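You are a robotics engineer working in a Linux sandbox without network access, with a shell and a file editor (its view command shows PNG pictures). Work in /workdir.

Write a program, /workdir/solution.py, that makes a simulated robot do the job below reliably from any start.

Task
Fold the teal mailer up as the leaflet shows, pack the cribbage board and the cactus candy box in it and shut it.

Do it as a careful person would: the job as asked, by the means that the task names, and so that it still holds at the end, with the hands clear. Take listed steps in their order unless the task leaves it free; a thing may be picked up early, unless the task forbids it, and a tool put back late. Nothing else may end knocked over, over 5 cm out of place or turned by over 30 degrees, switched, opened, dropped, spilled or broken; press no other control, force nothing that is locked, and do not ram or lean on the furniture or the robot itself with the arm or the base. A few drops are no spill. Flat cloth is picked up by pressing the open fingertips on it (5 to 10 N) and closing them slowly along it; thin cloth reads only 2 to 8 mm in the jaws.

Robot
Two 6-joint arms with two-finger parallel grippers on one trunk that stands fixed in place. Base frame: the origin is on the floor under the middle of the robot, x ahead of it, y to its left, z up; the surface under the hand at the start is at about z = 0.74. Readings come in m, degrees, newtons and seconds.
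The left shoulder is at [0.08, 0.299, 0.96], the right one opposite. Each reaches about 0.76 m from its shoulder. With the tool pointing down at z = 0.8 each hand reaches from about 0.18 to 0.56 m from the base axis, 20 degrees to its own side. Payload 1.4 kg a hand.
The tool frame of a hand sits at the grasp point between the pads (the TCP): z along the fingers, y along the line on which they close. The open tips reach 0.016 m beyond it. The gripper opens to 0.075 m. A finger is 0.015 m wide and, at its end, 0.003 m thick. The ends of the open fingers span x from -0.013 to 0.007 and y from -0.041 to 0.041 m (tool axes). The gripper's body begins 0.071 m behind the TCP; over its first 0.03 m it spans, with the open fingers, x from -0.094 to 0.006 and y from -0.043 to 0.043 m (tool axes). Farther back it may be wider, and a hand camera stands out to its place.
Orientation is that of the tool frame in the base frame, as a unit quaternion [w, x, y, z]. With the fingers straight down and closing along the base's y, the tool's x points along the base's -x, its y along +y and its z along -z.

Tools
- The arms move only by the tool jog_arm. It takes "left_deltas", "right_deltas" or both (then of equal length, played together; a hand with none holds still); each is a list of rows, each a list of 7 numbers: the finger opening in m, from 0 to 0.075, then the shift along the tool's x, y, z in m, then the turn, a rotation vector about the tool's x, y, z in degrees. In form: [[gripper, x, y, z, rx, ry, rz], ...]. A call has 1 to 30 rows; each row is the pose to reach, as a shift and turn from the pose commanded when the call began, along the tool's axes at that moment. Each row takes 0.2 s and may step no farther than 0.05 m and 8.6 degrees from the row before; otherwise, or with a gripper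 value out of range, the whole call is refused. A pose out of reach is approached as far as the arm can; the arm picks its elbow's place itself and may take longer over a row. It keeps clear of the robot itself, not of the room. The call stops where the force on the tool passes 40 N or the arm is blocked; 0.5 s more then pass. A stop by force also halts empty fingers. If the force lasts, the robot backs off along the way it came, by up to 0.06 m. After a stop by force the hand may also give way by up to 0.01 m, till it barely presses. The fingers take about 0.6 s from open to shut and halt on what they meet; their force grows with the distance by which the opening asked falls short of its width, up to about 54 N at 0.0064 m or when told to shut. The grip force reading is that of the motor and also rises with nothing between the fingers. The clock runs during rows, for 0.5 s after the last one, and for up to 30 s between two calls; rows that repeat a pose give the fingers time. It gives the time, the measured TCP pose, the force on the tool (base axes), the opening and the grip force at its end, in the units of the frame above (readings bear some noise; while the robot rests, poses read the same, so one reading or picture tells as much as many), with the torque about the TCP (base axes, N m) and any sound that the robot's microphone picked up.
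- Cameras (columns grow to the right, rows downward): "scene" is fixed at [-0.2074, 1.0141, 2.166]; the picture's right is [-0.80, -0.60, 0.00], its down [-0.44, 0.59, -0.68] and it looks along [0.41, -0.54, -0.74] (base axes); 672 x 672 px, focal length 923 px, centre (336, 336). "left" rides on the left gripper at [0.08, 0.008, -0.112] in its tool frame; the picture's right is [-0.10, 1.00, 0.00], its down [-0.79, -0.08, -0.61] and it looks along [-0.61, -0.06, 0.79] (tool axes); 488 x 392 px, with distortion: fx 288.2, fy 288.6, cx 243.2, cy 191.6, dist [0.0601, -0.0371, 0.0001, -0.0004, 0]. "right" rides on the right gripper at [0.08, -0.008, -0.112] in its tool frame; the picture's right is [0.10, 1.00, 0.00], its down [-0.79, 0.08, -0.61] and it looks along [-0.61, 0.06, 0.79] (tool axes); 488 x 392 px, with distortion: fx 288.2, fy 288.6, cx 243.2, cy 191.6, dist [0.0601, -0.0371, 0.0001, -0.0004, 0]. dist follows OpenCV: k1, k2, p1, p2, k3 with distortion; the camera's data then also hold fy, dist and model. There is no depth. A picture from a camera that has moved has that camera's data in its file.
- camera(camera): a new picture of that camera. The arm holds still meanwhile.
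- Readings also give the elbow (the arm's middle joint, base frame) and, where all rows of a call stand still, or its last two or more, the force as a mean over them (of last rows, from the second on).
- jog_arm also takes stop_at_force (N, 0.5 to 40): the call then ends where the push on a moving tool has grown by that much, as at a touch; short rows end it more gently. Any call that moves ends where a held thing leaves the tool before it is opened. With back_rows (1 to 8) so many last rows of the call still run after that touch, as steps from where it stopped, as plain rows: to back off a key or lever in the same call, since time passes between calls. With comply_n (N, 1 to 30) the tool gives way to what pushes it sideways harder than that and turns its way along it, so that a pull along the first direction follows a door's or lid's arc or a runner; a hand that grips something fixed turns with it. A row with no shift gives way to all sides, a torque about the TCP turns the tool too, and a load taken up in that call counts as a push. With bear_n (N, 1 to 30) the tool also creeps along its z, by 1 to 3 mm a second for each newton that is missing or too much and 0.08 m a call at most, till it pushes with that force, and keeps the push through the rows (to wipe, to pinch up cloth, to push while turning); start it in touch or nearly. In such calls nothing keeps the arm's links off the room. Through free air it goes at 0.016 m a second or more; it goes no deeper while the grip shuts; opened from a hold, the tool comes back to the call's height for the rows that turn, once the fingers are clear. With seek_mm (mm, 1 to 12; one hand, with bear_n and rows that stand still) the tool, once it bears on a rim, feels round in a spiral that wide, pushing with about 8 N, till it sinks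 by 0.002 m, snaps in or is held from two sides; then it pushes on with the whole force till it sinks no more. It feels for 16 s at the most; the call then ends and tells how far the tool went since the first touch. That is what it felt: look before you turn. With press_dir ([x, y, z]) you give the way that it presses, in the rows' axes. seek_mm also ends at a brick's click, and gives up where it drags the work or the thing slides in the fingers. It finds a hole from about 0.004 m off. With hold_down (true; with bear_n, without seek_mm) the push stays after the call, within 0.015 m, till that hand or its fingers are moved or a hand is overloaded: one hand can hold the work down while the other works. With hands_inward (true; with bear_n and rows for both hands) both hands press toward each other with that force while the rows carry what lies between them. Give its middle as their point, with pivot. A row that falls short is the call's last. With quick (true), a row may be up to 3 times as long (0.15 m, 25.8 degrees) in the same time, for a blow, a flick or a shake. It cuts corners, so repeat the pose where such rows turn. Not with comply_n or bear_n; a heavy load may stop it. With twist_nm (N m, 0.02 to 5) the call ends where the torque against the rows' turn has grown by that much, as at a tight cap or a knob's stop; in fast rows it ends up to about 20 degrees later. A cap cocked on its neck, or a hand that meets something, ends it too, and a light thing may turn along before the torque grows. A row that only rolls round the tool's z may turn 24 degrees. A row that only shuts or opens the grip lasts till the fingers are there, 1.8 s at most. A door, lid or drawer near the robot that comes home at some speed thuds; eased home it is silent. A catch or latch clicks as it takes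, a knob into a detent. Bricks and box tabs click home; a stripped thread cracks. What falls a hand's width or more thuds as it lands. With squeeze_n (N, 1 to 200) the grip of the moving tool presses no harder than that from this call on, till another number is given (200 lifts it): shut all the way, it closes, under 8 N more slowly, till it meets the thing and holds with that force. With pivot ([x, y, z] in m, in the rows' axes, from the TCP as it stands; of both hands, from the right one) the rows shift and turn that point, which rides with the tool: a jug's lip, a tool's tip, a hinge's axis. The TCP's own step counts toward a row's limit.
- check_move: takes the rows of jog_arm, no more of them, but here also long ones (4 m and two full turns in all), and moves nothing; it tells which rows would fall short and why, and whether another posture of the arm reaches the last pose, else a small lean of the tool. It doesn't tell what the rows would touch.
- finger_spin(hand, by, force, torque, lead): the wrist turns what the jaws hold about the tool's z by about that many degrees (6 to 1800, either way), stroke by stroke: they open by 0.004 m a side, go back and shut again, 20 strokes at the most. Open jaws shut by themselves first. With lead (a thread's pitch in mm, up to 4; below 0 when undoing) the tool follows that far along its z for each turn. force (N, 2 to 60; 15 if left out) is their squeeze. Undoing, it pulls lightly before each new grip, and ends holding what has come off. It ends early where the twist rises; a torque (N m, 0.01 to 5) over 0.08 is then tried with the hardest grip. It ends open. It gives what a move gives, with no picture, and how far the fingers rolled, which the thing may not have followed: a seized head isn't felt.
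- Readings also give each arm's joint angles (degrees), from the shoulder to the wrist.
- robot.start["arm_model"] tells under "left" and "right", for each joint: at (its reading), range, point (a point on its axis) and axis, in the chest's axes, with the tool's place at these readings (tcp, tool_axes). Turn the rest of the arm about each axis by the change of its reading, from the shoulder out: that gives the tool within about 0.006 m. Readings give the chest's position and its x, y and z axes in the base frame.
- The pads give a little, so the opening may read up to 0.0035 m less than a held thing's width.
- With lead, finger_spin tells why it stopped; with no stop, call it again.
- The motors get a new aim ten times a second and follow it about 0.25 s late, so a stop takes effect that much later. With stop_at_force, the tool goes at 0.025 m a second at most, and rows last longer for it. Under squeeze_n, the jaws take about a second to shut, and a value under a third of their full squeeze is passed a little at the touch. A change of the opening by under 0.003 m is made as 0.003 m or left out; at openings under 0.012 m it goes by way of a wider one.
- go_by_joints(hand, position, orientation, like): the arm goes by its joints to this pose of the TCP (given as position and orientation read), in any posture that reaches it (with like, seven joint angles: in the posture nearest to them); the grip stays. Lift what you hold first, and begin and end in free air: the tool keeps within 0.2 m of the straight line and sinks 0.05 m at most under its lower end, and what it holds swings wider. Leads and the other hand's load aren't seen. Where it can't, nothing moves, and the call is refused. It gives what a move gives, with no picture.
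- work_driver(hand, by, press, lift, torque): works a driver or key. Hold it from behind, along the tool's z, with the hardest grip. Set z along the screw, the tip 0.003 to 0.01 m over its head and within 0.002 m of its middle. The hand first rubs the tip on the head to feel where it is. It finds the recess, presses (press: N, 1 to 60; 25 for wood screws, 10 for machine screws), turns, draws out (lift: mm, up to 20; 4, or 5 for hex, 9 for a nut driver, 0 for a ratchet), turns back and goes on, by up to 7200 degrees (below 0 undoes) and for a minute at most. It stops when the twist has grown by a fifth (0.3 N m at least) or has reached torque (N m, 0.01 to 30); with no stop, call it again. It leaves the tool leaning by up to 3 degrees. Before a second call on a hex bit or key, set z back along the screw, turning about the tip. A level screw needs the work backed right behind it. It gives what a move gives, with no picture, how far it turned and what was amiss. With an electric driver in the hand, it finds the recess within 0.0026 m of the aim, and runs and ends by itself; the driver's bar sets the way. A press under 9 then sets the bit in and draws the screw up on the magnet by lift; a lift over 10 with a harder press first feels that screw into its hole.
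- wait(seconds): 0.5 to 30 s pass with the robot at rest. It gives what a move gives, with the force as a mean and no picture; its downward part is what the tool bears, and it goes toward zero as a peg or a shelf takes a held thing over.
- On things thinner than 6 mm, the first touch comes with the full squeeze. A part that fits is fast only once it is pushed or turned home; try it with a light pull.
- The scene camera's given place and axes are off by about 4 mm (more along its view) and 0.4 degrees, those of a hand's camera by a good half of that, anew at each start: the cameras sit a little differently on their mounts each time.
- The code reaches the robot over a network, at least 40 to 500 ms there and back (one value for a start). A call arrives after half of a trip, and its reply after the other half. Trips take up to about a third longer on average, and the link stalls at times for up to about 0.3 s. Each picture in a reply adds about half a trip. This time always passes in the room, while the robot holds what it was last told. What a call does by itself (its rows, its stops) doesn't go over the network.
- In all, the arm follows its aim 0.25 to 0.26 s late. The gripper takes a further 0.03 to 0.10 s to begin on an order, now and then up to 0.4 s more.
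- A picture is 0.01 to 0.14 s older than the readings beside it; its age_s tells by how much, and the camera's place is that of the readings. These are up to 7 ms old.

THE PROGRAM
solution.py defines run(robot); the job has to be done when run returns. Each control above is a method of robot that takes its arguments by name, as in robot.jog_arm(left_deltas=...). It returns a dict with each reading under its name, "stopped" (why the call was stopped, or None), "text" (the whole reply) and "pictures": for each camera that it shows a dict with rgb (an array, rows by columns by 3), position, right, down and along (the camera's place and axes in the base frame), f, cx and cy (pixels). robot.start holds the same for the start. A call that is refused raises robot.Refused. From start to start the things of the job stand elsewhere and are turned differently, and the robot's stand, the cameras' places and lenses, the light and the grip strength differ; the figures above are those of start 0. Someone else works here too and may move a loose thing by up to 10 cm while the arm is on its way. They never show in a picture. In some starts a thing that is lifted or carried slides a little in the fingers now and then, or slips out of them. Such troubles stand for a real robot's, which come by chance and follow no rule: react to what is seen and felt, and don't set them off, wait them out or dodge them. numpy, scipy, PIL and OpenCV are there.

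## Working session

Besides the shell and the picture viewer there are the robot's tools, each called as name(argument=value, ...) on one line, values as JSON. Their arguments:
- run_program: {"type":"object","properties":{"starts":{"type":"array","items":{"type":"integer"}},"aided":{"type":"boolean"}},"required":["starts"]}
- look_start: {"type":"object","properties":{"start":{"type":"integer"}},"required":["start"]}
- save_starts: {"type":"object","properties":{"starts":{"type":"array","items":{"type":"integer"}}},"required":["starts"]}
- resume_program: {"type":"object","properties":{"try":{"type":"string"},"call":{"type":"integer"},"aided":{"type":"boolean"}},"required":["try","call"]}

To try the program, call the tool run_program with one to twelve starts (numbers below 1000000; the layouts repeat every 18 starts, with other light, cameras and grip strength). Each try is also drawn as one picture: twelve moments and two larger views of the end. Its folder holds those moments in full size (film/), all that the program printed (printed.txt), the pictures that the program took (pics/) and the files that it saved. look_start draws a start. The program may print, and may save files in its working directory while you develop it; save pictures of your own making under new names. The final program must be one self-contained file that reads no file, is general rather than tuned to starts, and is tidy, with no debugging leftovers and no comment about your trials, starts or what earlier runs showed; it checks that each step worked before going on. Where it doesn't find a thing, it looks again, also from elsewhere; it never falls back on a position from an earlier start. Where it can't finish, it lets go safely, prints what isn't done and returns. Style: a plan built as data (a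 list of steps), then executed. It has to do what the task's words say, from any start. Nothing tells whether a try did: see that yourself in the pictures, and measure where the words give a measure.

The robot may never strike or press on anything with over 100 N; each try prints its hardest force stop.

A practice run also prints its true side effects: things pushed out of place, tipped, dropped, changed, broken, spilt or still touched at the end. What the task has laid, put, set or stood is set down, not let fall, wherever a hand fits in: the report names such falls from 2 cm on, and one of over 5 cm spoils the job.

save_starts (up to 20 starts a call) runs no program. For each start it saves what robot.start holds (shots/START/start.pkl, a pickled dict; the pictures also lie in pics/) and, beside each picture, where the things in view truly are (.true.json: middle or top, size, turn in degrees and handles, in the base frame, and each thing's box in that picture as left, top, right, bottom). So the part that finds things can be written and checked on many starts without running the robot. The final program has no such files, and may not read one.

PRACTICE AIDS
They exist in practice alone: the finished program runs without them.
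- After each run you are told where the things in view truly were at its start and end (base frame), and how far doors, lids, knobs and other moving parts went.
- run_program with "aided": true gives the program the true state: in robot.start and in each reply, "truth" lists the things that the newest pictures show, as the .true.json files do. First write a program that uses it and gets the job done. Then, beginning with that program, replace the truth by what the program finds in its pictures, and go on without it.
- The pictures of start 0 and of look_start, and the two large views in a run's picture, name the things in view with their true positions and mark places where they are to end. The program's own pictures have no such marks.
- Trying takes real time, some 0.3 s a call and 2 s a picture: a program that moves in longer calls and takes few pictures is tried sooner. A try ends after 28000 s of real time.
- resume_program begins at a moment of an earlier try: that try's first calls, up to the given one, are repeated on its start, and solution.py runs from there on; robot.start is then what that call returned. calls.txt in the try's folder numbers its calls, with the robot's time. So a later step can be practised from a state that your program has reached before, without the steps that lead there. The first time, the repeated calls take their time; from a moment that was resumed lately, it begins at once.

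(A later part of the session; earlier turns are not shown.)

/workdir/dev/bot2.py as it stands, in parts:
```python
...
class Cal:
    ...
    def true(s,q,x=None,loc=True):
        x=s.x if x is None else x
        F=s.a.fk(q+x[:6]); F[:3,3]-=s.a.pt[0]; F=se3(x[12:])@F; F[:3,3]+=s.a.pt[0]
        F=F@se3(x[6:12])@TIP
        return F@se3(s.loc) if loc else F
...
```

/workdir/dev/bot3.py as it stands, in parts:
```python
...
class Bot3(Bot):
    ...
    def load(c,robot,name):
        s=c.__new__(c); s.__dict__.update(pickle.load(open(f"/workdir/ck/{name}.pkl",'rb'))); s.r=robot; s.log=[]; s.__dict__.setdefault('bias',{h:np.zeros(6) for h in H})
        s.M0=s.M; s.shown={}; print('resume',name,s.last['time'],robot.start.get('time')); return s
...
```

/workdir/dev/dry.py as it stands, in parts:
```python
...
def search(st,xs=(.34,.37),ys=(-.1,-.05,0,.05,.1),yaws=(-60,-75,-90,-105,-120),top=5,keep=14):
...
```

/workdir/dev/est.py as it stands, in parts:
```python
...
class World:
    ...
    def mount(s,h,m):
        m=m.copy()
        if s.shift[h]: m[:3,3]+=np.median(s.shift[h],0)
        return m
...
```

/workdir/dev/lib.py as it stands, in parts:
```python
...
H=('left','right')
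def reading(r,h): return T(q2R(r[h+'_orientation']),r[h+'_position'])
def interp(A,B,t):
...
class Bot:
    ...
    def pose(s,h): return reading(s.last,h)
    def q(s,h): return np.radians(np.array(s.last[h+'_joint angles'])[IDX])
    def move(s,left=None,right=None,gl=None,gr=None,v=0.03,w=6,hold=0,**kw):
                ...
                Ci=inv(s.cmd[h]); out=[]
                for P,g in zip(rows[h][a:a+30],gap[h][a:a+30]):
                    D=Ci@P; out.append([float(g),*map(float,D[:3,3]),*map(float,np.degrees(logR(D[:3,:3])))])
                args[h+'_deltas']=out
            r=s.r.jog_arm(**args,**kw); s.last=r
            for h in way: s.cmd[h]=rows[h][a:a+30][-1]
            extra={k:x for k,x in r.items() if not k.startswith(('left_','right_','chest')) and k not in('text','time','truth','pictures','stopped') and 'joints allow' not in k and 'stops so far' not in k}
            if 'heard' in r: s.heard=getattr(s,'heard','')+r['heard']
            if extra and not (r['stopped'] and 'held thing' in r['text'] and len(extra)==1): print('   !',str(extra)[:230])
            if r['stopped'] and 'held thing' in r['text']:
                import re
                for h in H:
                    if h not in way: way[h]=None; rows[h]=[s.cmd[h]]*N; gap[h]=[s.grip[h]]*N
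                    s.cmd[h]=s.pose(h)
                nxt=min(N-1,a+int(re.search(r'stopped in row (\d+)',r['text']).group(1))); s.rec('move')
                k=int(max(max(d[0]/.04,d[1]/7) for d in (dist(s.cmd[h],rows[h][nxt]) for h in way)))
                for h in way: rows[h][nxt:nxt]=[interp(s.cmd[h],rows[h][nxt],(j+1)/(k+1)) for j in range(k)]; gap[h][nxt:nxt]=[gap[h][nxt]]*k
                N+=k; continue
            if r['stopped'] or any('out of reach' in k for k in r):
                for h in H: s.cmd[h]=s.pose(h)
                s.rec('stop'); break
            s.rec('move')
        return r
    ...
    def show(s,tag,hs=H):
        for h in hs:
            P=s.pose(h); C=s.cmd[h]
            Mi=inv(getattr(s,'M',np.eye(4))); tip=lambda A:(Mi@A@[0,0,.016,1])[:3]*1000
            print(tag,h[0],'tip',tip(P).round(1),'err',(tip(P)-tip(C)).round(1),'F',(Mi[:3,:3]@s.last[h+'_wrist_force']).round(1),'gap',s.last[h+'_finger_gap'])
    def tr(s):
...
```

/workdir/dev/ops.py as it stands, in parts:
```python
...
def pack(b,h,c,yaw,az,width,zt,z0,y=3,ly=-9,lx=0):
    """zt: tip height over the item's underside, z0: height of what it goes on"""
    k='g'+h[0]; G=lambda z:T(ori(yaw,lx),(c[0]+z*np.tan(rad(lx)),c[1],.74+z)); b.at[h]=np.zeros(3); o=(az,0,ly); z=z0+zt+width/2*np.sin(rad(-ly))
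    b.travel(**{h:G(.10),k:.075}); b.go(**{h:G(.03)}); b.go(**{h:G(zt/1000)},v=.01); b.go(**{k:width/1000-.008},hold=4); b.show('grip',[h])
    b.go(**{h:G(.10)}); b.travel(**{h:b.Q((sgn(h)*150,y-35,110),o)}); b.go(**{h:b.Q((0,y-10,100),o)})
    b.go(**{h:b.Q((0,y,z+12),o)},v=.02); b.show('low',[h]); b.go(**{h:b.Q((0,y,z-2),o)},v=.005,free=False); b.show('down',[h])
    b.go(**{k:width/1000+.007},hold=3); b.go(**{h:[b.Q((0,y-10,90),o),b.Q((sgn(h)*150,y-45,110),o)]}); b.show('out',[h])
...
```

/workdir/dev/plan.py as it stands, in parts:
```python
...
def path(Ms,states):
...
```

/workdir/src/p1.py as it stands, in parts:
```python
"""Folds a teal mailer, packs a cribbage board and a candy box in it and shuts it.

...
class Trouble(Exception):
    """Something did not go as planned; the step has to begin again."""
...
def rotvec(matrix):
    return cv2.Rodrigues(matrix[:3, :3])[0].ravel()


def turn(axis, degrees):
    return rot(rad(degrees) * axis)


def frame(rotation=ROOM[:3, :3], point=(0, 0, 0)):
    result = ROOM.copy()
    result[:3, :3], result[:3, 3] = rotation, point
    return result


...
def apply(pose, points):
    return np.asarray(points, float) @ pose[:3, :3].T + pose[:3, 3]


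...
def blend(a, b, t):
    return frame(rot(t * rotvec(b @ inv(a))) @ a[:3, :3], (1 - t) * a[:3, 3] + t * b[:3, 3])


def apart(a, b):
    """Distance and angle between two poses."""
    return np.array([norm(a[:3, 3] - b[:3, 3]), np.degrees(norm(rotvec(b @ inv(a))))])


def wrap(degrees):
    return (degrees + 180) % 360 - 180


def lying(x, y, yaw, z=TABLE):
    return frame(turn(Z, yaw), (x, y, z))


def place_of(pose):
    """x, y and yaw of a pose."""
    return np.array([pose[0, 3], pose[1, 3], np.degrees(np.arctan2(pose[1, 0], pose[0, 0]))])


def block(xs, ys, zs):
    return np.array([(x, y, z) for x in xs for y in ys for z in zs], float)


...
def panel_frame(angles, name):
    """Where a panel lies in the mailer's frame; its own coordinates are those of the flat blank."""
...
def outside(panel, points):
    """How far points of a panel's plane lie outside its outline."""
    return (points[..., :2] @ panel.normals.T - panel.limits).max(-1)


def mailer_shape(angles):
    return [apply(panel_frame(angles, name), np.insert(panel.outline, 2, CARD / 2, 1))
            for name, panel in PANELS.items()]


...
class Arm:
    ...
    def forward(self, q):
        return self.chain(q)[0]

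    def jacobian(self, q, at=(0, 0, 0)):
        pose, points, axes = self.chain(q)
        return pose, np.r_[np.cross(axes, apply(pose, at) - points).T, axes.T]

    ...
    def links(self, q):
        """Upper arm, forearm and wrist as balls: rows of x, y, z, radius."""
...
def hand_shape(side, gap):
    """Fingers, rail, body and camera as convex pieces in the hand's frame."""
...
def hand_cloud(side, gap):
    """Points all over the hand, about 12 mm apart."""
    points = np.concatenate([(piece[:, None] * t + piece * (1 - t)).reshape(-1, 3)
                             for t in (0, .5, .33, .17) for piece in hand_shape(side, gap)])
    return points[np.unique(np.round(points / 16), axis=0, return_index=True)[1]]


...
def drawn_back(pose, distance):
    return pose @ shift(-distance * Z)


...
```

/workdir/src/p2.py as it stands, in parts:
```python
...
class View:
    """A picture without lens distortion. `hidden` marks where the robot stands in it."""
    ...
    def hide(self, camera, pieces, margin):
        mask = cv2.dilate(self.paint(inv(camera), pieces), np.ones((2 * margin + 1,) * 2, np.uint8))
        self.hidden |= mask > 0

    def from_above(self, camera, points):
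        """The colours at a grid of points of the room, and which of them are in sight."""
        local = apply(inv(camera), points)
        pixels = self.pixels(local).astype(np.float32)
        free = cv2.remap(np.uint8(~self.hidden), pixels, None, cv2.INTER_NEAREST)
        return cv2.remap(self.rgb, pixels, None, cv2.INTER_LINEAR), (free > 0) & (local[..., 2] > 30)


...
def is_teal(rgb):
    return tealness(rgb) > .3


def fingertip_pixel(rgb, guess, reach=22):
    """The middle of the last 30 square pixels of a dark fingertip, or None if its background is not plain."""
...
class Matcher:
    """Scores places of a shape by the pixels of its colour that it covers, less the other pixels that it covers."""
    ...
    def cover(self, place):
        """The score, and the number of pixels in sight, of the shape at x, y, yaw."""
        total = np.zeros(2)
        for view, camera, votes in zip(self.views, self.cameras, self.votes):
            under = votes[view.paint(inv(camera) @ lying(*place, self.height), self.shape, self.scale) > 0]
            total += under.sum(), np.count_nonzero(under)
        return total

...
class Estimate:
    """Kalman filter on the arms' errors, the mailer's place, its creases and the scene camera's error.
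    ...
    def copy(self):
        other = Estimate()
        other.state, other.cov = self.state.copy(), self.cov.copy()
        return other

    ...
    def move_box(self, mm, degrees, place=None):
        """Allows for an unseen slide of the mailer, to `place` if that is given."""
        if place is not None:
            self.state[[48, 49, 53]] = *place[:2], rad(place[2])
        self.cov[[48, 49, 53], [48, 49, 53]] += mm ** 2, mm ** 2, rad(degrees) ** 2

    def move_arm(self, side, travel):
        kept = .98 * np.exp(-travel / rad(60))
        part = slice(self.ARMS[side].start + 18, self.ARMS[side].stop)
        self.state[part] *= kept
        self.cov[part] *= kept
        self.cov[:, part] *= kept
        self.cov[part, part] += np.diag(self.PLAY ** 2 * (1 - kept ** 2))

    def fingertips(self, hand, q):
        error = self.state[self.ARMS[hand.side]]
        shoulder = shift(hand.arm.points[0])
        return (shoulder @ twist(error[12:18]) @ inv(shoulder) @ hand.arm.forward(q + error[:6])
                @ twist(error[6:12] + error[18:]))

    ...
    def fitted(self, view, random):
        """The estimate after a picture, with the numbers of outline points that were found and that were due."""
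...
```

```bash
cd /workdir && cat > /tmp/col.py <<'E'
import json,pickle,numpy as np,cv2
exec(open('/workdir/src/p1.py').read()+open('/workdir/src/p2.py').read())
np.set_printoptions(precision=2,suppress=True,linewidth=200)
rows=[]
for k in range(36):
    s=pickle.load(open(f'shots/{k}/start.pkl','rb'))
    for c in('scene','left','right'):
        T={t['name']:t for t in json.load(open(f'shots/{k}/pics/000_{c}.true.json'))['things']}
        for n in('cribbage board',):
            if n in T and 'box' in T[n]:
                x0,y0,x1,y1=T[n]['box']; im=s['pictures'][c]['rgb'].astype(float)
                p=im[max(y0,0):y1,max(x0,0):x1].reshape(-1,3)
                if len(p)<100: continue
                q=im[max(y0-25,0):y1+25,max(x0-25,0):x1+25].reshape(-1,3); q=q[(q[:,0]>q[:,2]*1.2)&(q[:,0]>60)]
                b=np.median(p[p[:,1]>=np.percentile(p[:,1],80)],0); t=np.median(q,0)
                f=lambda c:[(c[1]-c[2])/(c[0]-c[2]+1e-3),c[1]/c[0],c[2]/c[0]]
                print(k,c[0],b,t,np.array(f(b)),np.array(f(t)),round(b[1]/t[1],2))
E
python3 /tmp/col.py
```

```text
0 s [255. 248. 189.] [157. 121.  81.] [0.89 0.97 0.74] [0.53 0.77 0.52] 2.05
0 l [243. 209. 151.] [156. 112.  75.] [0.63 0.86 0.62] [0.46 0.72 0.48] 1.87
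1 s [223. 201. 148.] [133. 100.  70.] [0.71 0.9  0.66] [0.48 0.75 0.53] 2.01
1 r [232. 209. 158.] [147. 113.  82.] [0.69 0.9  0.68] [0.48 0.77 0.56] 1.85
2 s [255. 255. 211.] [166. 145. 105.] [1.   1.   0.83] [0.66 0.87 0.63] 1.76
2 l [219. 194. 138.] [157. 117.  75.] [0.69 0.89 0.63] [0.51 0.75 0.48] 1.66
2 r [255. 255. 191.] [207. 158. 105.] [1.   1.   0.75] [0.52 0.76 0.51] 1.61
3 s [209.  188.5 133. ] [140. 106.  68.] [0.73 0.9  0.64] [0.53 0.76 0.49] 1.78
3 l [224. 203. 169.] [146. 110.  75.] [0.62 0.91 0.75] [0.49 0.75 0.51] 1.85
3 r [218. 195. 137.] [136. 103.  68.] [0.72 0.89 0.63] [0.51 0.76 0.5 ] 1.89
4 s [233. 191. 129.] [149. 103.  64.] [0.6  0.82 0.55] [0.46 0.69 0.43] 1.85
4 l [254. 251. 231.] [187. 153. 110.] [0.87 0.99 0.91] [0.56 0.82 0.59] 1.64
5 s [252. 221. 152.] [160. 118.  77.] [0.69 0.88 0.6 ] [0.49 0.74 0.48] 1.87
5 l [253. 246. 231.] [162. 132. 104.] [0.68 0.97 0.91] [0.48 0.81 0.64] 1.86
5 r [224.  198.5 136. ] [146. 111.  75.] [0.71 0.89 0.61] [0.51 0.76 0.51] 1.79
6 s [230. 211. 174.] [132. 106.  79.] [0.66 0.92 0.76] [0.51 0.8  0.6 ] 1.99
6 l [232. 197. 126.] [138.  97.  58.] [0.67 0.85 0.54] [0.49 0.7  0.42] 2.03
6 r [225. 192. 120.] [142. 103.  64.] [0.69 0.85 0.53] [0.5  0.73 0.45] 1.86
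7 s [252. 243. 221.] [162. 129.  98.] [0.71 0.96 0.88] [0.48 0.8  0.6 ] 1.88
7 l [230. 211. 162.] [156. 118.  80.] [0.72 0.92 0.7 ] [0.5  0.76 0.51] 1.79
8 s [231. 216. 171.] [127. 100.  71.] [0.75 0.94 0.74] [0.52 0.79 0.56] 2.16
8 l [217. 201. 147.] [139. 110.  77.] [0.77 0.93 0.68] [0.53 0.79 0.55] 1.83
8 r [204. 183. 135.] [123.  96.  67.] [0.7  0.9  0.66] [0.52 0.78 0.54] 1.91
9 s [246. 215. 151.] [149. 110.  74.] [0.67 0.87 0.61] [0.48 0.74 0.5 ] 1.95
10 s [217. 187. 126.] [129.  96.  60.] [0.67 0.86 0.58] [0.52 0.74 0.47] 1.95
10 l [209. 190. 130.] [139. 112.  79.] [0.76 0.91 0.62] [0.55 0.81 0.57] 1.7
11 l [223. 182. 116.] [129.  86.  51.] [0.62 0.82 0.52] [0.45 0.67 0.4 ] 2.12
11 r [234. 189. 121.] [138.  91.  55.] [0.6  0.81 0.52] [0.43 0.66 0.4 ] 2.08
12 s [242. 208. 141.] [133.  87.  50.] [0.66 0.86 0.58] [0.45 0.65 0.38] 2.39
12 l [240. 202. 131.] [139.  92.  52.] [0.65 0.84 0.55] [0.46 0.66 0.37] 2.2
12 r [176. 117.  54.] [145.  97.  58.] [0.52 0.66 0.31] [0.45 0.67 0.4 ] 1.21
13 s [248. 215. 153.] [150. 108.  71.] [0.65 0.87 0.62] [0.47 0.72 0.47] 1.99
13 l [254. 225. 172.] [166. 117.  73.] [0.65 0.89 0.68] [0.47 0.7  0.44] 1.92
13 r [219. 195. 139.] [153. 116.  77.] [0.7  0.89 0.63] [0.51 0.76 0.5 ] 1.68
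14 s [232. 211. 164.] [140. 109.  78.] [0.69 0.91 0.71] [0.5  0.78 0.56] 1.94
14 l [253. 228. 182.] [178. 143. 106.] [0.65 0.9  0.72] [0.51 0.8  0.6 ] 1.59
15 l [227. 193. 116.] [141. 101.  58.] [0.69 0.85 0.51] [0.52 0.72 0.41] 1.91
15 r [225. 187. 115.] [140.  97.  57.] [0.65 0.83 0.51] [0.48 0.69 0.41] 1.93
16 s [234. 208. 142.] [155. 116.  73.] [0.72 0.89 0.61] [0.52 0.75 0.47] 1.79
16 l [255. 255. 230.] [175. 138.  97.] [1.  1.  0.9] [0.53 0.79 0.55] 1.85
16 r [232. 214. 161.] [168. 128.  83.] [0.75 0.92 0.69] [0.53 0.76 0.49] 1.67
17 s [208. 186. 145.] [111.  84.  58.] [0.65 0.89 0.7 ] [0.49 0.76 0.52] 2.21
17 l [182. 157. 106.] [108.  80.  55.] [0.67 0.86 0.58] [0.47 0.74 0.51] 1.96
18 s [206. 178. 116.] [119.  83.  49.] [0.69 0.86 0.56] [0.49 0.7  0.41] 2.14
18 l [202. 174. 107.] [123.  86.  47.] [0.71 0.86 0.53] [0.51 0.7  0.38] 2.02
19 s [178. 139.  84.] [103.  68.  39.] [0.59 0.78 0.47] [0.45 0.66 0.38] 2.04
19 l [191. 153.  96.] [111.  72.  39.] [0.6 0.8 0.5] [0.46 0.65 0.35] 2.12
19 r [215. 180. 107.] [133.  92.  53.] [0.68 0.84 0.5 ] [0.49 0.69 0.4 ] 1.96
20 s [251. 235. 211.] [149. 114.  82.] [0.6  0.94 0.84] [0.48 0.77 0.55] 2.06
20 l [214. 185. 122.] [142. 103.  66.] [0.68 0.86 0.57] [0.49 0.73 0.46] 1.8
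21 s [246. 225. 177.] [158. 121.  86.] [0.7  0.91 0.72] [0.49 0.77 0.54] 1.86
21 l [255. 236. 210.] [162. 123.  91.] [0.58 0.93 0.82] [0.45 0.76 0.56] 1.92
22 s [237. 219. 184.] [146. 118.  89.] [0.66 0.92 0.78] [0.51 0.81 0.61] 1.86
22 l [223. 207. 185.] [148. 117.  90.] [0.58 0.93 0.83] [0.47 0.79 0.61] 1.77
23 s [224. 197. 152.] [144. 110.  78.] [0.62 0.88 0.68] [0.48 0.76 0.54] 1.79
23 l [242. 218. 183.] [150. 107.  71.] [0.59 0.9  0.76] [0.46 0.71 0.47] 2.04
23 r [203.  169.5 100.5] [128.  87.  51.] [0.67 0.83 0.5 ] [0.47 0.68 0.4 ] 1.95
24 s [207. 176. 124.] [103.  70.  46.] [0.63 0.85 0.6 ] [0.42 0.68 0.45] 2.51
24 l [185. 157. 105.] [111.  75.  46.] [0.65 0.85 0.57] [0.45 0.68 0.41] 2.09
24 r [216. 182. 120.] [141.  99.  66.] [0.65 0.84 0.56] [0.44 0.7  0.47] 1.84
25 s [255. 242. 178.] [167. 117.  76.] [0.83 0.95 0.7 ] [0.45 0.7  0.46] 2.07
25 l [238. 204. 151.] [157. 108.  67.] [0.61 0.86 0.63] [0.46 0.69 0.43] 1.89
26 s [244. 209. 146.] [143. 100.  61.] [0.64 0.86 0.6 ] [0.48 0.7  0.43] 2.09
26 l [191. 155.  94.] [123.  82.  48.] [0.63 0.81 0.49] [0.45 0.67 0.39] 1.89
26 r [198.  166.5 102. ] [130.  90.  55.] [0.67 0.84 0.52] [0.47 0.69 0.42] 1.85
27 s [255. 255. 200.] [174. 139.  98.] [1.   1.   0.78] [0.54 0.8  0.56] 1.83
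28 s [213. 183. 122.] [124.  89.  56.] [0.67 0.86 0.57] [0.49 0.72 0.45] 2.06
28 l [199. 177. 121.] [126.  95.  64.] [0.72 0.89 0.61] [0.5  0.75 0.51] 1.86
29 s [217. 192. 135.] [115.  84.  54.] [0.7  0.88 0.62] [0.49 0.73 0.47] 2.29
29 l [186. 156.  94.] [117.  82.  49.] [0.67 0.84 0.51] [0.49 0.7  0.42] 1.9
29 r [229. 197. 130.] [132.  94.  58.] [0.68 0.86 0.57] [0.49 0.71 0.44] 2.1
30 s [221. 188. 119.] [130.  93.  58.] [0.68 0.85 0.54] [0.49 0.72 0.45] 2.02
30 l [217. 178. 112.] [139.  93.  56.] [0.63 0.82 0.52] [0.45 0.67 0.4 ] 1.91
30 r [154. 110.  52.] [134.  97.  60.] [0.57 0.71 0.34] [0.5  0.72 0.45] 1.13
31 s [212.  192.  141.5] [107.  84.  58.] [0.72 0.91 0.67] [0.53 0.79 0.54] 2.29
31 r [235. 211. 156.] [158. 125.  90.] [0.7  0.9  0.66] [0.51 0.79 0.57] 1.69
32 s [229. 217. 168.] [138. 115.  84.] [0.8  0.95 0.73] [0.57 0.83 0.61] 1.89
32 l [238. 221. 169.] [147. 117.  82.] [0.75 0.93 0.71] [0.54 0.8  0.56] 1.89
33 s [229. 201. 147.] [139. 100.  67.] [0.66 0.88 0.64] [0.46 0.72 0.48] 2.01
33 l [220. 175. 106.] [137.  89.  52.] [0.61 0.8  0.48] [0.44 0.65 0.38] 1.97
33 r [208. 180. 119.] [127.  92.  62.] [0.69 0.87 0.57] [0.46 0.72 0.49] 1.96
34 s [249. 232. 175.] [148. 121.  88.] [0.77 0.93 0.7 ] [0.55 0.82 0.59] 1.92
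34 l [219. 195. 156.] [132. 101.  73.] [0.62 0.89 0.71] [0.47 0.77 0.55] 1.93
34 r [178. 163. 122.] [106.  84.  58.] [0.73 0.92 0.69] [0.54 0.79 0.55] 1.94
35 s [128. 101.  64.] [128.  97.  61.] [0.58 0.79 0.5 ] [0.54 0.76 0.48] 1.04
35 l [235. 201. 145.] [146. 104.  67.] [0.62 0.86 0.62] [0.47 0.71 0.46] 1.93
```

```bash
cd /workdir && cat > src/p3.py <<'E'


# ------------------------------------------------------------------------------------------- the table and the items

def hue(rgb):
    """0 for red to 1 for yellow."""
    return (rgb[..., 1] - rgb[..., 2]) / np.maximum(rgb[..., 0] - rgb[..., 2], 1)


def is_warm(rgb):
    return (rgb[..., 0] > 50) & (rgb[..., 0] > 1.07 * rgb[..., 2]) & (hue(rgb) > .3) & (hue(rgb) < 1.1)


def is_table(rgb):
    brown = is_warm(rgb) & (rgb[..., 0] > 1.3 * rgb[..., 2]) & (hue(rgb) < .7)
    return brown & (abs(hue(rgb) - np.median(hue(rgb)[brown] if brown.any() else .5)) < .08)


def filled(mask, size):
    return cv2.morphologyEx(np.uint8(mask), cv2.MORPH_CLOSE, np.ones((size, size), np.uint8)) > 0


def is_pale_wood(rgb):
    """Yellower and much brighter than the table around it."""
    table = np.float32(is_table(rgb))

    def around(values):
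        return cv2.blur(values * table, (121, 121)) / (cv2.blur(table, (121, 121)) + 1e-6)

    bright = rgb[..., 1] > 1.3 * around(rgb[..., 1])
    yellow = (hue(rgb) > around(hue(rgb)) + .07) | (rgb[..., 0] > 250)
    return filled(is_warm(rgb) & bright & yellow & (rgb[..., 2] > .4 * rgb[..., 0]), 7)


def is_pink(rgb):
    return filled((rgb[..., 0] > 1.25 * rgb[..., 1] + 10) & (rgb[..., 2] > 1.12 * rgb[..., 1] + 3), 11)


class Item:
    """A box-shaped thing to pack. `place` is its x, y and yaw in the room, `floor` the height of its underside."""

    def __init__(self, name, size, colour, side):
        self.name, self.size, self.colour, self.side = name, np.array(size), colour, side
        self.shape = [block(*np.outer(size[:2], (-.5, .5)), (0, size[2]))]
        self.place, self.floor = None, TABLE

    def distance(self, points):
        return norm(np.maximum(abs(apply(inv(lying(*self.place)), points)[..., :2]) - self.size[:2] / 2, 0), axis=-1)


def table_edge(tops, inward, axis):
    """The index along `axis` of the nearest long straight end of the table in pictures from above, or None."""
    votes = seen = 0
    for rgb, sight in tops:
        table = is_table(rgb)
        rgb, sight, table = (np.moveaxis(a, axis, 0)[::-inward] for a in (np.log(rgb + 20), sight, table))
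        rows = len(rgb) - 6
        step = norm(rgb[2:rows + 2] - rgb[4:rows + 4], axis=2) > .2
        lasts = norm(rgb[:rows] - rgb[6:], axis=2) > .25
        clear = sight[:rows] & sight[6:] & table[:rows]
        votes, seen = votes + (clear & step & lasts).sum(1), seen + clear.sum(1)
    ends = np.flatnonzero((votes > 20) & (votes > .5 * seen))
    return None if not len(ends) else np.arange(len(rgb))[::-inward][ends[0] + 3]


class Room:
    """What limits the work: the table's edges, the leaflet's stand and the robot's own shelf."""
    LEAN, STAND_LENGTH = rad(35), 360

    def __init__(self, views, cameras):
        self.front, self.left, self.right = 150, 560, -560
        self.stand = np.array([900., -700])
        self.views = list(zip(views, cameras))
        self.find_edges()
        self.find_stand()
        del self.views

    def tops(self, xs, ys):
        points = np.stack([*np.meshgrid(xs, ys, indexing='ij'), np.full((len(xs), len(ys)), TABLE)], -1)
        return [(rgb, sight & ~filled(is_teal(rgb) | is_pink(rgb), 3))
                for rgb, sight in (view.from_above(camera, points) for view, camera in self.views)]

    def find_edges(self):
        xs = np.arange(130, 370, 5)
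        index = table_edge(self.tops(xs, np.arange(-440, 440, 5)), 1, 0)
        self.front = self.front if index is None else xs[index]
        for name, ys in (('left', np.arange(380, 600, 5)), ('right', np.arange(-380, -600, -5))):
            index = table_edge(self.tops(np.arange(self.front + 20, self.front + 260, 5), ys), -1, 1)
            setattr(self, name, getattr(self, name) if index is None else ys[index])

    def find_stand(self):
        """The near left corner of the stand's foot: the end of a line where the table meets white card."""
        xs, ys = np.arange(380, 780, 5), np.arange(-600, 200, 5)
        border = []
        for rgb, sight in self.tops(xs, ys):
            white = sight & (rgb.min(2) > .78 * rgb.max(2)) & (rgb.min(2) > 90)
            ahead = sight & is_table(rgb)
            rows, columns = np.nonzero(ahead[:-4] & ~white[1:-3] & white[3:-1] & white[2:-2] | False)
            border.append(np.c_[xs[rows + 2], ys[columns]])
        border = np.concatenate(border)
        lines = [abs(border @ (1, slope) - x) < 8 for slope in np.arange(-.15, .151, .025) for x in xs]
        foot = border[max(lines, key=np.count_nonzero)]
        if len(foot) > 25:
            foot = foot[(abs(foot[:, 1, None] - foot[:, 1]) < 30).sum(1) > 4]
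            end = foot[:, 1].max()
            self.stand = np.array([foot[foot[:, 1] > end - 150, 0].min(), end + 5.])

    def stand_distance(self, points):
        x, z = points[..., 0] - self.stand[0], points[..., 2] - TABLE
        sin, cos = np.sin(self.LEAN), np.cos(self.LEAN)
        gaps = np.stack([z * sin - x * cos, x * sin + z * cos - self.STAND_LENGTH, points[..., 1] - self.stand[1]])
        return norm(np.maximum(gaps, 0), axis=0) + np.minimum(gaps.max(0), 0)

    def clearance(self, balls):
        shelf = norm(np.maximum(np.maximum(SHELF.min(0) - balls[:, :3], balls[:, :3] - SHELF.max(0)), 0), axis=1)
        return (np.minimum(shelf, self.stand_distance(balls[:, :3])) - balls[:, 3]).min()


def card_clearance(balls, box, angles):
    """The least distance of balls from the mailer and the table."""
    least = balls[:, 2] - TABLE
    for name, panel in PANELS.items():
        local = apply(inv(box @ panel_frame(angles, name)), balls[:, :3])
        least = np.minimum(least, np.hypot(np.maximum(outside(panel, local), 0), local[:, 2] - CARD / 2))
    return (least - balls[:, 3]).min()


def ball_clearance(a, b):
    return (cdist(a[:, :3], b[:, :3]) - a[:, 3:] - b[:, 3]).min()


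# ------------------------------------------------------------------------------------------------------------ the hands

class Hand:
    """One arm. Its joints are soft, so forces are made by sending it beyond the pose at which it is to stand."""
    STIFFNESS = 1000 * np.array([80, 80, 80, 10, 10, 10])
    FRICTION = rad([.2, .6, .6, .5, .5, .4])
    UPPER_ARM = 8

    def __init__(self, job, name, side):
        self.job, self.name, self.side = job, name, side
        self.arm = Arm(job.reading, name)
        self.gap = self.opening
        self.sag, self.heading = np.zeros((2, 6))
        self.grip = None
        self.mount_errors = []
        self.pictured_at = self.joints()
        self.relax()

    def relax(self):
        """Takes the measured pose as the commanded one, as the robot does after a stop."""
        self.sent, self.target = self.read_pose(), self.joints()
        self.force, self.torque, self.contact = np.zeros((3, 3))

    @property
    def other(self):
        return self.job.hands[-self.side]

    @property
    def opening(self):
        return 1000 * self.job.reading[self.name + '_finger_gap']

    def read_pose(self):
        w, x, y, z = self.job.reading[self.name + '_orientation']
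        position = 1000 * np.array(self.job.reading[self.name + '_position'])
        return frame(Rotation.from_quat([x, y, z, w]).as_matrix(), position) @ TIP

    def joints(self):
        return self.arm.solve(self.read_pose(), rad(self.job.reading[self.name + '_joint angles'])[Arm.JOINTS])[0]

    def at(self, q=None):
        """The true pose in the room, now or at other joint angles."""
        return self.job.estimate.fingertips(self, self.joints() if q is None else q)

    def goal(self, base=None):
        """The pose at which the hand is to stand, in the mailer's frame."""
        return inv(self.job.box if base is None else base) @ self.at(self.target)

    def point(self, spot=(0, 0, 0)):
        """Where a spot of the hand is, in the mailer's frame."""
        return apply(inv(self.job.box) @ self.at(), spot)

    def aim(self, camera, lean_x, lean_y):
        """An orientation given for the left hand, mirrored for the right one."""
        return aim(camera, lean_x, lean_y) if self.side < 0 else aim(180 - camera, -lean_x, lean_y)

    def solve(self, goal, q=None):
        q = self.arm.solve(goal)[0] if q is None else q
        for _ in range(2):
            q, miss = self.arm.solve(self.arm.forward(q) @ inv(self.at(q)) @ goal, q)
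        return q, miss

    def loaded(self, q, force, torque=(0, 0, 0)):
        return q + np.r_[force, torque] @ self.arm.jacobian(q, self.contact)[1] / self.STIFFNESS

    def joint_margin(self, q):
        return np.degrees(min((q - self.arm.low).min(), (self.arm.high - q).min(), q[2] - rad(20)))

    def balls(self, q, gap):
        """The hand and the arm below the elbow."""
        cloud = apply(self.at(q), hand_cloud(self.side, 15 * round(gap / 15)))
        return np.r_[np.insert(cloud, 3, 2, 1), self.arm.links(q)[self.UPPER_ARM:]]

    def plan(self, path=None, gap=None, force=None, torque=None, base=None, speed=30, rate=6, hold=1, learn=True):
        """Rows of pose and gap that follow `path`, `speed` mm and `rate` degrees a row at most.

        Poses, forces and torques are given in `base`, by default the mailer's frame. Gaps and forces may be lists
        like the path. With `learn`, a move without force also measures the arm's sag.
        """
        base = self.job.box if base is None else base
        gaps = np.ravel(self.gap if gap is None else gap)
        gaps = np.r_[self.gap if np.ndim(gap) else gaps[0], gaps]
        if path is None and force is None:
            self.gap = gaps[-1]
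            return self, [(self.sent, self.gap)] * (1 + hold), False
        start = self.at(self.target)
        poses = [start, *([start] if path is None else base @ np.reshape(path, (-1, 4, 4)))]
        forces = [self.force, *([self.force] if force is None else np.reshape(force, (-1, 3)) @ base[:3, :3].T)]
        torques = [self.torque, self.torque if torque is None else base[:3, :3] @ torque]
        keys = [[values[min(k, len(values) - 1)] for values in (poses, gaps, forces, torques)]
                for k in range(max(len(poses), len(forces)))]
        rows, q, heading = [], self.target, self.heading
        for a, b in zip(keys, keys[1:]):
            count = int(max(*apart(a[0], b[0]) / (speed, rate), norm(b[2] - a[2]) / 2.5) - 1e-3) + 1
            for t in np.arange(1, count + 1) / count:
                width, push, twist_ = ((1 - t) * u + t * v for u, v in zip(a[1:], b[1:]))
                last, (q, miss) = q, self.solve(blend(a[0], b[0], t), q)
                if miss > 6:
                    raise Trouble(f'the {self.name} hand cannot reach')
                heading = np.clip(heading + (q - last) / rad(.15), -1, 1)
                wanted = self.loaded(q, push, twist_) + self.sag + self.FRICTION * heading
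                rows.append((self.arm.forward(np.clip(wanted, self.arm.low + .005, self.arm.high - .005)), width))
        self.target, self.heading = q, heading
        _, self.gap, self.force, self.torque = keys[-1]
        return self, rows + rows[-1:] * hold, learn and not self.force.any()

    def go(self, *args, **options):
        self.job.send(self.plan(*args, **options))

    def route(self, goal, gap, base=None):
        """Poses in the room on a way by the joints to `goal` that keeps clear of everything."""
        job, goal = self.job, (self.job.box if base is None else base) @ goal
        end, miss = self.solve(goal)
        if miss > 6:
            raise Trouble(f'the {self.name} hand cannot reach')
        others, box, angles = self.other.balls(self.other.target, self.other.gap), job.box, job.angles

        def clearance(q):
            balls = self.balls(q, max(gap, self.gap))
            return min(card_clearance(balls, box, angles), job.room.clearance(balls), ball_clearance(balls, others))

        def sampled(stops, step):
            return [a + (b - a) * t for a, b in zip(stops, stops[1:])
                    for t in np.linspace(0, 1, 2 + int(abs(b - a).max() / rad(step)))[1:]]

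        def cost(stops):
            way = sampled(stops, 5)
            wanted = [min(30, *(room + 1.2 * np.degrees(abs(q - near).max()) for near, room in ends)) for q in way]
            return len(way), sum(max(0, want - clearance(q)) ** 2 for q, want in zip(way, wanted)) / 10

        ends = [(q, clearance(q) - 3) for q in (self.target, end)]
        best = [self.target, end]
        length, danger = cost(best)
        rest = self.solve(rest_pose(self))[0]
        backed = [self.solve(drawn_back(self.at(q), 50), q)[0] for q in best]
        for trial in range(30):
            if danger < 1 or danger < 8 and trial > 6:
                break
            share = job.random.uniform(.2, 1.1)
            via = (1 - share) * blend_joints(self.target, end, job.random.random()) + share * rest
            via = np.clip(via + job.random.normal(0, rad(trial / 2), 6), self.arm.low + .1, self.arm.high - .1)
            stops = [self.target, *backed[:trial % 2], via, *backed[1:1 + trial // 2 % 2], end]
            if sum(result := cost(stops)) < length + danger:
                best, (length, danger) = stops, result
        return [self.at(q) for q in sampled(best, 12)]

    def travel(self, goal, gap=None, base=None):
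        gap = self.gap if gap is None else gap
        self.go(self.route(goal, gap, base), gap, base=ROOM, speed=42, rate=8)

    def look(self, needed=False):
        return self.job.look(self, needed)

    def calibrate_mount(self, view):
        """Sets the camera's place on the hand by where the open fingertips show in its picture."""
        if self.opening > 74.5 and len(self.mount_errors) < 5:
            guesses = view.pixels(apply(inv(view.mount), [(6.3, y, -3.4) for y in (-38.75, 38.75)]))
            pixels = [fingertip_pixel(view.rgb, guess) for guess in guesses]
            if all(pixel is not None for pixel in pixels):
                rays = view.rays(pixels) @ view.mount[:3, :3].T
                rays /= rays[:, 2:]
                middle = view.mount[:3, 3] + rays.mean(0) * 77.5 / norm(rays[0] - rays[1])
                self.mount_errors.append((6.3, .7, -3.4) - middle)
        if self.mount_errors:
            view.mount[:3, 3] += np.median(self.mount_errors, 0)


def blend_joints(a, b, t):
    return a + (b - a) * t


def rest_pose(hand):
    return put((290, -310 * hand.side, TABLE + 190), aim(180))


def viewpoint(target, orientation, distance):
    """The hand's pose from which its camera sees `target` above the fingertips."""
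    return put(target, orientation, np.array([80, 0, -128]) + distance * turn(Y, -20) @ Z)


# -------------------------------------------------------------------------------------------------------------- the job

class Job:
    """The robot, what is known of the scene, and the ways to move and to look that all steps share."""

    def __init__(self, robot):
        self.robot, self.reading, self.sounds = robot, robot.start, ''
        self.random = np.random.default_rng(0)
        self.estimate = Estimate()
        self.hands = {side: Hand(self, name, side) for name, side in (('left', -1), ('right', 1))}
        self.left, self.right = self.hands.values()
        self.items = {item.name: item for item in (Item('cribbage board', (115, 42, 17), is_pale_wood, -1),
                                                   Item('candy box', (95, 55, 19), is_pink, 1))}
        self.room = Room([], [])
        self.done = set()

    @property
    def box(self):
        return self.estimate.box

    @property
    def angles(self):
        return self.estimate.angles

    def call(self, tool, **arguments):
        try:
            self.reading = getattr(self.robot, tool)(**arguments)
        except self.robot.Refused as refusal:
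            raise Trouble(f'refused: {refusal}') from refusal
        self.sounds += self.reading.get('heard', '')
        return self.reading

    def wait(self, seconds):
        self.call('wait', seconds=seconds)

    def send(self, *plans):
        """Plays the rows that the hands have planned, together."""
        count = max(len(rows) for _, rows, _ in plans)
        ways = {hand: rows + rows[-1:] * (count - len(rows)) for hand, rows, _ in plans}
        pending = [{hand: rows[k] for hand, rows in ways.items()} for k in range(count)]
        while pending:
            last = {hand: hand.sent for hand in pending[0]}
            for k, row in enumerate(pending):
                size = max((apart(last[h] @ inv(TIP), row[h][0] @ inv(TIP)) / (47, 8.3)).max() for h in row)
                if size > 1:
                    row = {h: (blend(last[h], row[h][0], 1 / np.ceil(size)), row[h][1]) for h in row}
                    pending.insert(k, row)
                last = {hand: row[hand][0] for hand in row}
            batch, deltas = pending[:30], {}
            for hand in batch[0]:
                steps = [TIP @ inv(hand.sent) @ row[hand][0] @ inv(TIP) for row in batch]
                deltas[hand.name + '_deltas'] = [
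                    np.r_[np.clip(row[hand][1], 0, 75) / 1000, step[:3, 3] / 1000, np.degrees(rotvec(step))].tolist()
                    for row, step in zip(batch, steps)]
            reply = self.call('jog_arm', **deltas)
            for hand in batch[0]:
                hand.sent = batch[-1][hand][0]
            if reply['stopped'] and 'held thing' in reply['text']:
                row = int(re.search(r'stopped in row (\d+)', reply['text']).group(1))
                still = {hand: (hand.sent, hand.gap) for hand in self.hands.values()}
                pending = [{**still, **rest} for rest in pending[min(row, len(pending) - 1):]]
                for hand in self.hands.values():
                    hand.sent = hand.read_pose()
            elif reply['stopped'] or any('out of reach' in key for key in reply):
                for hand in self.hands.values():
                    hand.relax()
                raise Trouble(f'a move was stopped: {reply["stopped"] or "out of reach"}')
            else:
                pending = pending[30:]
        for hand, _, learn in plans:
            if learn:
                hand.sag = np.clip(hand.sag + np.clip(hand.target - hand.joints(), -rad(1.5), rad(1.5)), -rad(3), rad(3))

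    def view(self, hand=None, reply=None):
        """A picture of a hand's camera or, without a hand, of the scene camera."""
        name = hand.name if hand else 'scene'
        view = View((reply or self.call('camera', camera=name))['pictures'][name])
        if hand:
            view.hand, view.joints, view.mount = hand, hand.joints(), inv(hand.read_pose()) @ view.mount
            hand.calibrate_mount(view)
            view.hide(view.mount, hand_shape(hand.side, hand.opening)[:-2], 4)
        camera = self.estimate.camera(view)
        view.hide(camera, [SHELF], 5)
        ball = np.r_[np.eye(3), -np.eye(3), block(*[(-.6, .6)] * 3)]
        for each in self.hands.values():
            view.hide(camera, [b[:3] + b[3] * ball for b in each.arm.links(each.joints())], 5)
            if each is not hand:
                view.hide(inv(each.at()) @ camera, hand_shape(each.side, each.opening), 5)
        return view

    def fit(self, view, estimate=None):
        """The estimate after a picture if that bears it out, else None; and the outline points found and due."""
        estimate = (estimate or self.estimate).copy()
        if view.hand:
            estimate.move_arm(view.hand.side, norm(view.joints - view.hand.pictured_at))
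        best, found, due = estimate.fitted(view, self.random)
        for _ in range(2):
            if due > 20 and found < .75 * due:
                best, found, due = max((best, found, due), estimate.fitted(view, self.random),
                                       key=lambda result: 2 * result[1] - result[2])
        return best if found >= max(15, .5 * due) else None, found, due

    def take_in(self, view):
        """Updates the estimate; tells whether the picture bore it out."""
        estimate = self.fit(view)[0]
        if estimate:
            self.estimate = estimate
            if view.hand:
                view.hand.pictured_at = view.joints
        return estimate is not None

    def matcher(self, views, colour, shape, height=TABLE):
        return Matcher(views, [self.estimate.camera(view) for view in views], [colour(view.rgb) for view in views],
                       shape, height)

    def find_mailer(self, views, anywhere=False):
        """Searches the pictures for the mailer, near its last place or anywhere; tells whether it was found."""
        matcher, before = self.matcher(views, is_teal, mailer_shape(self.angles)), self.estimate
        near = place_of(self.box) + self.random.normal(0, (50, 50, 15), (150, 3))
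        seeds = matcher.seeds(self.random, 700) if anywhere else near
        if len(seeds):
            self.estimate = before.copy()
            self.estimate.move_box(20, 5, matcher.best(self.random, seeds, (30, 30, 12)))
            order = np.argsort([-np.count_nonzero(mask) * (1 if view.hand else 10)
                                for view, mask in zip(views, matcher.masks)])
            if any([self.take_in(views[k]) for k in order]):
                return True
        self.estimate = before
        return False

    def find_item(self, item, views, floor=TABLE, near=False):
        """Searches the pictures for an item, near its last place or anywhere; tells whether it was found."""
        matcher = self.matcher(views, item.colour, item.shape, floor)
        seeds = item.place + self.random.normal(0, 12, (60, 3)) if near else matcher.seeds(self.random, 400)
        if not len(seeds):
            return False
        place = matcher.best(self.random, seeds, (12, 12, 12), rounds=9)
        score, seen = matcher.cover(place)
        if seen < 80 or score < .55 * seen:
            return False
        item.place, item.floor = place, floor
        return True

    def look(self, hand, needed=False):
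        """Corrects the estimate from a hand's camera. If the mailer has been moved, the step begins again."""
        view = self.view(hand)
        if self.take_in(view):
            return True
        before = self.box
        if self.find_mailer([view, self.view(hand.other), self.view()]):
            if (apart(before, self.box) > (25, 12)).any():
                raise Trouble('the mailer is not where it was')
            return True
        if needed:
            raise Trouble('the mailer is not to be seen')
        return False

    def strain(self, box, stages, supports=(), solved=None):
        """How badly poses in the mailer's frame suit the arms and the room when the mailer lies at `box`.

        A stage is a list of (hand, pose, force) that occur together; `supports` have to lie over the table.
        """
        solved = {} if solved is None else solved
        margins = [(apply(box, (*point, 0))[0] - self.room.front) / 12 for point in supports]
        margins.append(self.room.stand_distance(apply(box, np.concatenate(mailer_shape(self.angles)))).min() / 20)
        for k, stage in enumerate(stages):
            bodies = []
            for hand, pose, force in stage:
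                q, miss = hand.solve(box @ pose, solved.get((k, hand)))
                solved[k, hand] = q if miss < 1 else None
                bodies.append(hand.balls(q, 15))
                joints = min(hand.joint_margin(q), hand.joint_margin(hand.loaded(q, box[:3, :3] @ force)))
                margins += [(joints - miss) / 7, self.room.clearance(bodies[-1]) / 20]
            if len(bodies) == 2:
                margins.append(ball_clearance(*bodies) / 12)
        return (np.maximum(1 - np.array(margins), 0) ** 2).sum()

    def best_place(self, usual, stages, supports=()):
        """The mailer's x, y and yaw, near the usual ones, that suit those stages best."""
        scale, solved = np.array([50, 50, 15]), {}
        result = minimize(lambda u: self.strain(lying(*usual + scale * u), stages, supports, solved) + .15 * u @ u,
                          np.zeros(3), method='Nelder-Mead',
                          options=dict(initial_simplex=np.r_[[0 * X], .5 * np.eye(3)], xatol=.08, fatol=.02, maxfev=70))
        return usual + scale * result.x
E
cat > src/t_survey.py <<'E'
import sys,json,pickle,time
exec(''.join(open(f'/workdir/src/p{k}.py').read() for k in(1,2,3)))
np.set_printoptions(precision=0,suppress=True,linewidth=200)
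class R: pass
for k in map(int,sys.argv[1:]):
    r=R(); r.start=pickle.load(open(f'/workdir/shots/{k}/start.pkl','rb')); t0=time.time()
    T={}
    for kk in (k%18,k%18+18):
      for c in('scene','left','right'):
        for t in json.load(open(f'/workdir/shots/{kk}/pics/000_{c}.true.json'))['things']: T[t['name']]=t
    tp=lambda n:np.r_[1000*np.array(T[n]['centre'][:2]),T[n]['yaw']]
    j=Job(r); views=[j.view(h,r.start) for h in(None,j.left,j.right)]
    ok=j.find_mailer(views,True); d=place_of(j.box)-tp('teal mailer'); d[2]=wrap(d[2])
    o=f"{k} {ok} {d} {[j.fit(v)[1:] for v in views]} m{[len(h.mount_errors) for h in j.hands.values()]}"
    for it,n in zip(j.items.values(),('cribbage board','cactus candy box')):
        if j.find_item(it,views): d=it.place-tp(n); d[2]=wrap(2*d[2])/2; o+=f' {d}'
        else: o+=' --'
    m=Room(views,[j.estimate.camera(v) for v in views]); print(o,m.front,m.left,m.right,m.stand,round(time.time()-t0,1),flush=True)
E
sed -i 's/        border = np.concatenate(border)/        border = np.concatenate([np.zeros((0, 2)), *border])/' src/p3.py; export OMP_NUM_THREADS=1; (python3 src/t_survey.py $(seq 0 17) > /tmp/a.txt 2>&1 &  python3 src/t_survey.py $(seq 18 35) > /tmp/b.txt 2>&1; wait); paste -d'\n' /tmp/a.txt /tmp/b.txt
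```

```text
0 True [ 7. -2.  1.] [(307, 313), (358, 363), (0, 0)] m[1, 0] [-354.  157.  -54.] [  8. -11.   0.] 280 560 -540 [ 655. -115.] 2.3
18 True [3. 9. 0.] [(418, 422), (153, 168), (0, 0)] m[0, 0] -- [ 10. -11.  -0.] 275 560 -530 [ 650. -100.] 2.3
1 True [-3.  4.  0.] [(375, 387), (125, 126), (375, 380)] m[1, 1] -- [-2.  3.  1.] 275 470 -560 [ 575. -210.] 2.6
19 True [ 1. 11. -0.] [(357, 366), (171, 174), (196, 203)] m[1, 1] [ 103. -406.  -24.] [2. 9. 1.] 275 475 -560 [ 580. -200.] 2.6
2 True [2. 3. 0.] [(132, 141), (177, 178), (227, 237)] m[1, 1] [-184. -863.   49.] [6. 1. 0.] 190 560 -480 [500. -50.] 2.6
20 True [ 0. -0. -0.] [(344, 348), (184, 189), (0, 10)] m[1, 0] [ 230. -508.   23.] -- 190 560 -485 [500. -55.] 2.3
3 True [12. -5. -1.] [(149, 158), (298, 307), (236, 247)] m[1, 1] -- [ 5. -7. -1.] 150 560 -560 [ 495. -105.] 2.6
21 True [ 6.  4. -0.] [(169, 179), (245, 249), (37, 37)] m[1, 1] [16.  8.  2.] -- 150 570 -580 [490. -95.] 2.5
4 False [-313. -138.  118.] [(0, 14), (0, 8), (0, 17)] m[0, 1] -- [1. 1. 8.] 150 560 -520 [515. -35.] 3.5
22 True [ 7.  2. -0.] [(341, 415), (276, 282), (230, 250)] m[1, 1] -- [ 6. -0. -0.] 180 560 -535 [505. -40.] 2.7
5 True [ 9.  0. -0.] [(370, 417), (294, 320), (300, 328)] m[0, 1] [ 267. -893.   23.] [ 7. -2. -3.] 185 560 -560 [ 460. -135.] 2.8
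23 True [ 3.  5. -0.] [(222, 239), (359, 370), (315, 327)] m[1, 1] [ 4.  8. -0.] [ 0.  1. -1.] 150 560 -560 [ 455. -135.] 2.7
6 True [-1.  6.  0.] [(360, 424), (136, 137), (328, 334)] m[1, 0] -- [-2.  3. -2.] 225 560 -530 [530. -70.] 2.7
24 True [-2.  4.  1.] [(327, 334), (61, 62), (298, 309)] m[1, 0] -- [1. 2. 0.] 225 560 -560 [530. -85.] 2.7
7 True [ 1. -2. -0.] [(432, 432), (151, 152), (39, 40)] m[1, 0] [-374. -300.   68.] [-1. -4. -1.] 225 560 -490 [570. -20.] 2.6
25 True [  14.   72. -102.] [(55, 431), (29, 106), (29, 51)] m[1, 0] [  80. -591.  -49.] -- 220 560 -560 [570.  -5.] 5.2
8 True [2. 3. 0.] [(165, 171), (0, 37), (212, 219)] m[1, 1] [-343. -917.  -64.] [ 2.  1. -2.] 150 565 -580 [ 490. -130.] 2.4
26 True [ 0.  1. -0.] [(257, 267), (162, 169), (255, 263)] m[1, 1] [  71. -876.  -31.] [-1. -3. -1.] 150 565 -560 [ 490. -125.] 2.6
9 True [-1.  4.  1.] [(426, 429), (76, 77), (80, 80)] m[1, 1] [  28. -771.   21.] [-1. -0.  2.] 225 470 -560 [ 575. -245.] 2.6
27 True [-3.  3.  1.] [(322, 323), (74, 77), (306, 315)] m[1, 1] -- -- 220 560 -560 [ 570. -245.] 2.7
10 True [-2.  4.  0.] [(323, 365), (266, 276), (301, 315)] m[1, 1] [ 326. -678.  -40.] [-2.  2. -2.] 150 560 -560 [ 465. -125.] 2.8
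28 True [ 6.  2. -0.] [(337, 423), (128, 130), (310, 314)] m[0, 1] [ 254. -886.   -1.] [5. 2. 1.] 175 570 -560 [ 470. -125.] 2.7
11 True [ 4.  6. -0.] [(344, 351), (145, 150), (351, 358)] m[1, 1] [  65. -881.  -38.] [3. 3. 1.] 150 520 -560 [ 500. -195.] 2.7
29 True [ 0. 10.  0.] [(391, 405), (0, 57), (356, 362)] m[1, 1] -- [-1.  9.  1.] 150 500 -560 [ 500. -190.] 2.6
12 True [ 9.  5. -0.] [(254, 263), (94, 98), (303, 306)] m[1, 1] [ 159. -626.  -78.] [11.  2. -2.] 150 560 -535 [ 545. -115.] 2.6
30 True [ 2.  9. -0.] [(366, 385), (134, 136), (308, 314)] m[0, 1] [ 123. -923.  -36.] [ 3.  7. -1.] 195 560 -560 [535. -80.] 2.7
13 True [ 1. 15.  0.] [(297, 337), (39, 40), (318, 322)] m[1, 1] [  10. -742.   82.] [ 3. 15. -1.] 225 570 -575 [ 580. -135.] 2.6
31 True [-3.  1.  0.] [(213, 238), (46, 47), (305, 314)] m[1, 1] [14. 21. -0.] [-1.  0. -0.] 225 555 -560 [ 575. -150.] 2.6
14 True [ 1.  1. -0.] [(275, 295), (341, 366), (81, 83)] m[1, 1] [-353. -662.  -10.] -- 275 560 -560 [ 630. -100.] 2.6
32 True [-2.  1. -1.] [(426, 427), (187, 191), (130, 145)] m[0, 0] [-359. -606.  -11.] [-4. -2.  0.] 270 560 -560 [ 625. -105.] 2.6
15 True [ 1.  1. -1.] [(247, 275), (106, 109), (242, 245)] m[1, 1] [   3. -777.   11.] [-1. -1.  1.] 225 520 -560 [ 505. -200.] 2.6
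33 True [ 4.  1. -1.] [(322, 325), (147, 152), (359, 369)] m[1, 1] -- -- 225 520 -560 [ 505. -200.] 2.6
16 True [-11.   5.   1.] [(265, 277), (146, 147), (279, 282)] m[1, 0] [-15.   6.  -0.] [-8.  5. -0.] 150 560 -560 [ 495. -140.] 2.6
34 True [-1.  6.  0.] [(379, 434), (244, 265), (275, 296)] m[1, 0] [-0.  7.  3.] [-0.  5.  0.] 165 520 -560 [ 500. -140.] 2.6
17 True [5. 2. 0.] [(291, 313), (147, 149), (243, 250)] m[0, 0] -- [5. 2. 2.] 185 560 -535 [500. -65.] 2.7
35 True [-8.  1.  1.] [(300, 314), (113, 114), (232, 236)] m[0, 1] [-1.  2.  1.] [-6.  1.  2.] 150 560 -540 [485. -65.] 2.6
```

```bash
cd /workdir && cat > src/t_mask.py <<'E'
import sys,json,pickle,time
exec(''.join(open(f'/workdir/src/p{k}.py').read() for k in(1,2,3)))
class R: pass
rows=[]
for k in map(int,sys.argv[1:]):
    r=R(); r.start=pickle.load(open(f'/workdir/shots/{k}/start.pkl','rb'))
    j=Job(r); row=[]
    for h in(None,j.left,j.right):
        v=j.view(h,r.start); im=v.rgb.copy(); im[is_pale_wood(v.rgb)]=(0,255,0); im[is_pink(v.rgb)]=(0,0,255); im[v.hidden]=im[v.hidden]*.6+(70,0,0)
        row.append(cv2.resize(im,(300*im.shape[1]//im.shape[0],300),interpolation=cv2.INTER_AREA))
    rows.append(np.hstack(row))
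cv2.imwrite('/workdir/pics/m.png',np.vstack([np.hstack(rows[i:i+2]) for i in range(0,len(rows),2)])[...,::-1])
E
python3 src/t_mask.py 0 18 19 20 7 8 9 12
```

```text
[ WARN:0@1.049] global loadsave.cpp:1063 imwrite_ Unsupported depth image for selected encoder is fallbacked to CV_8U.
```

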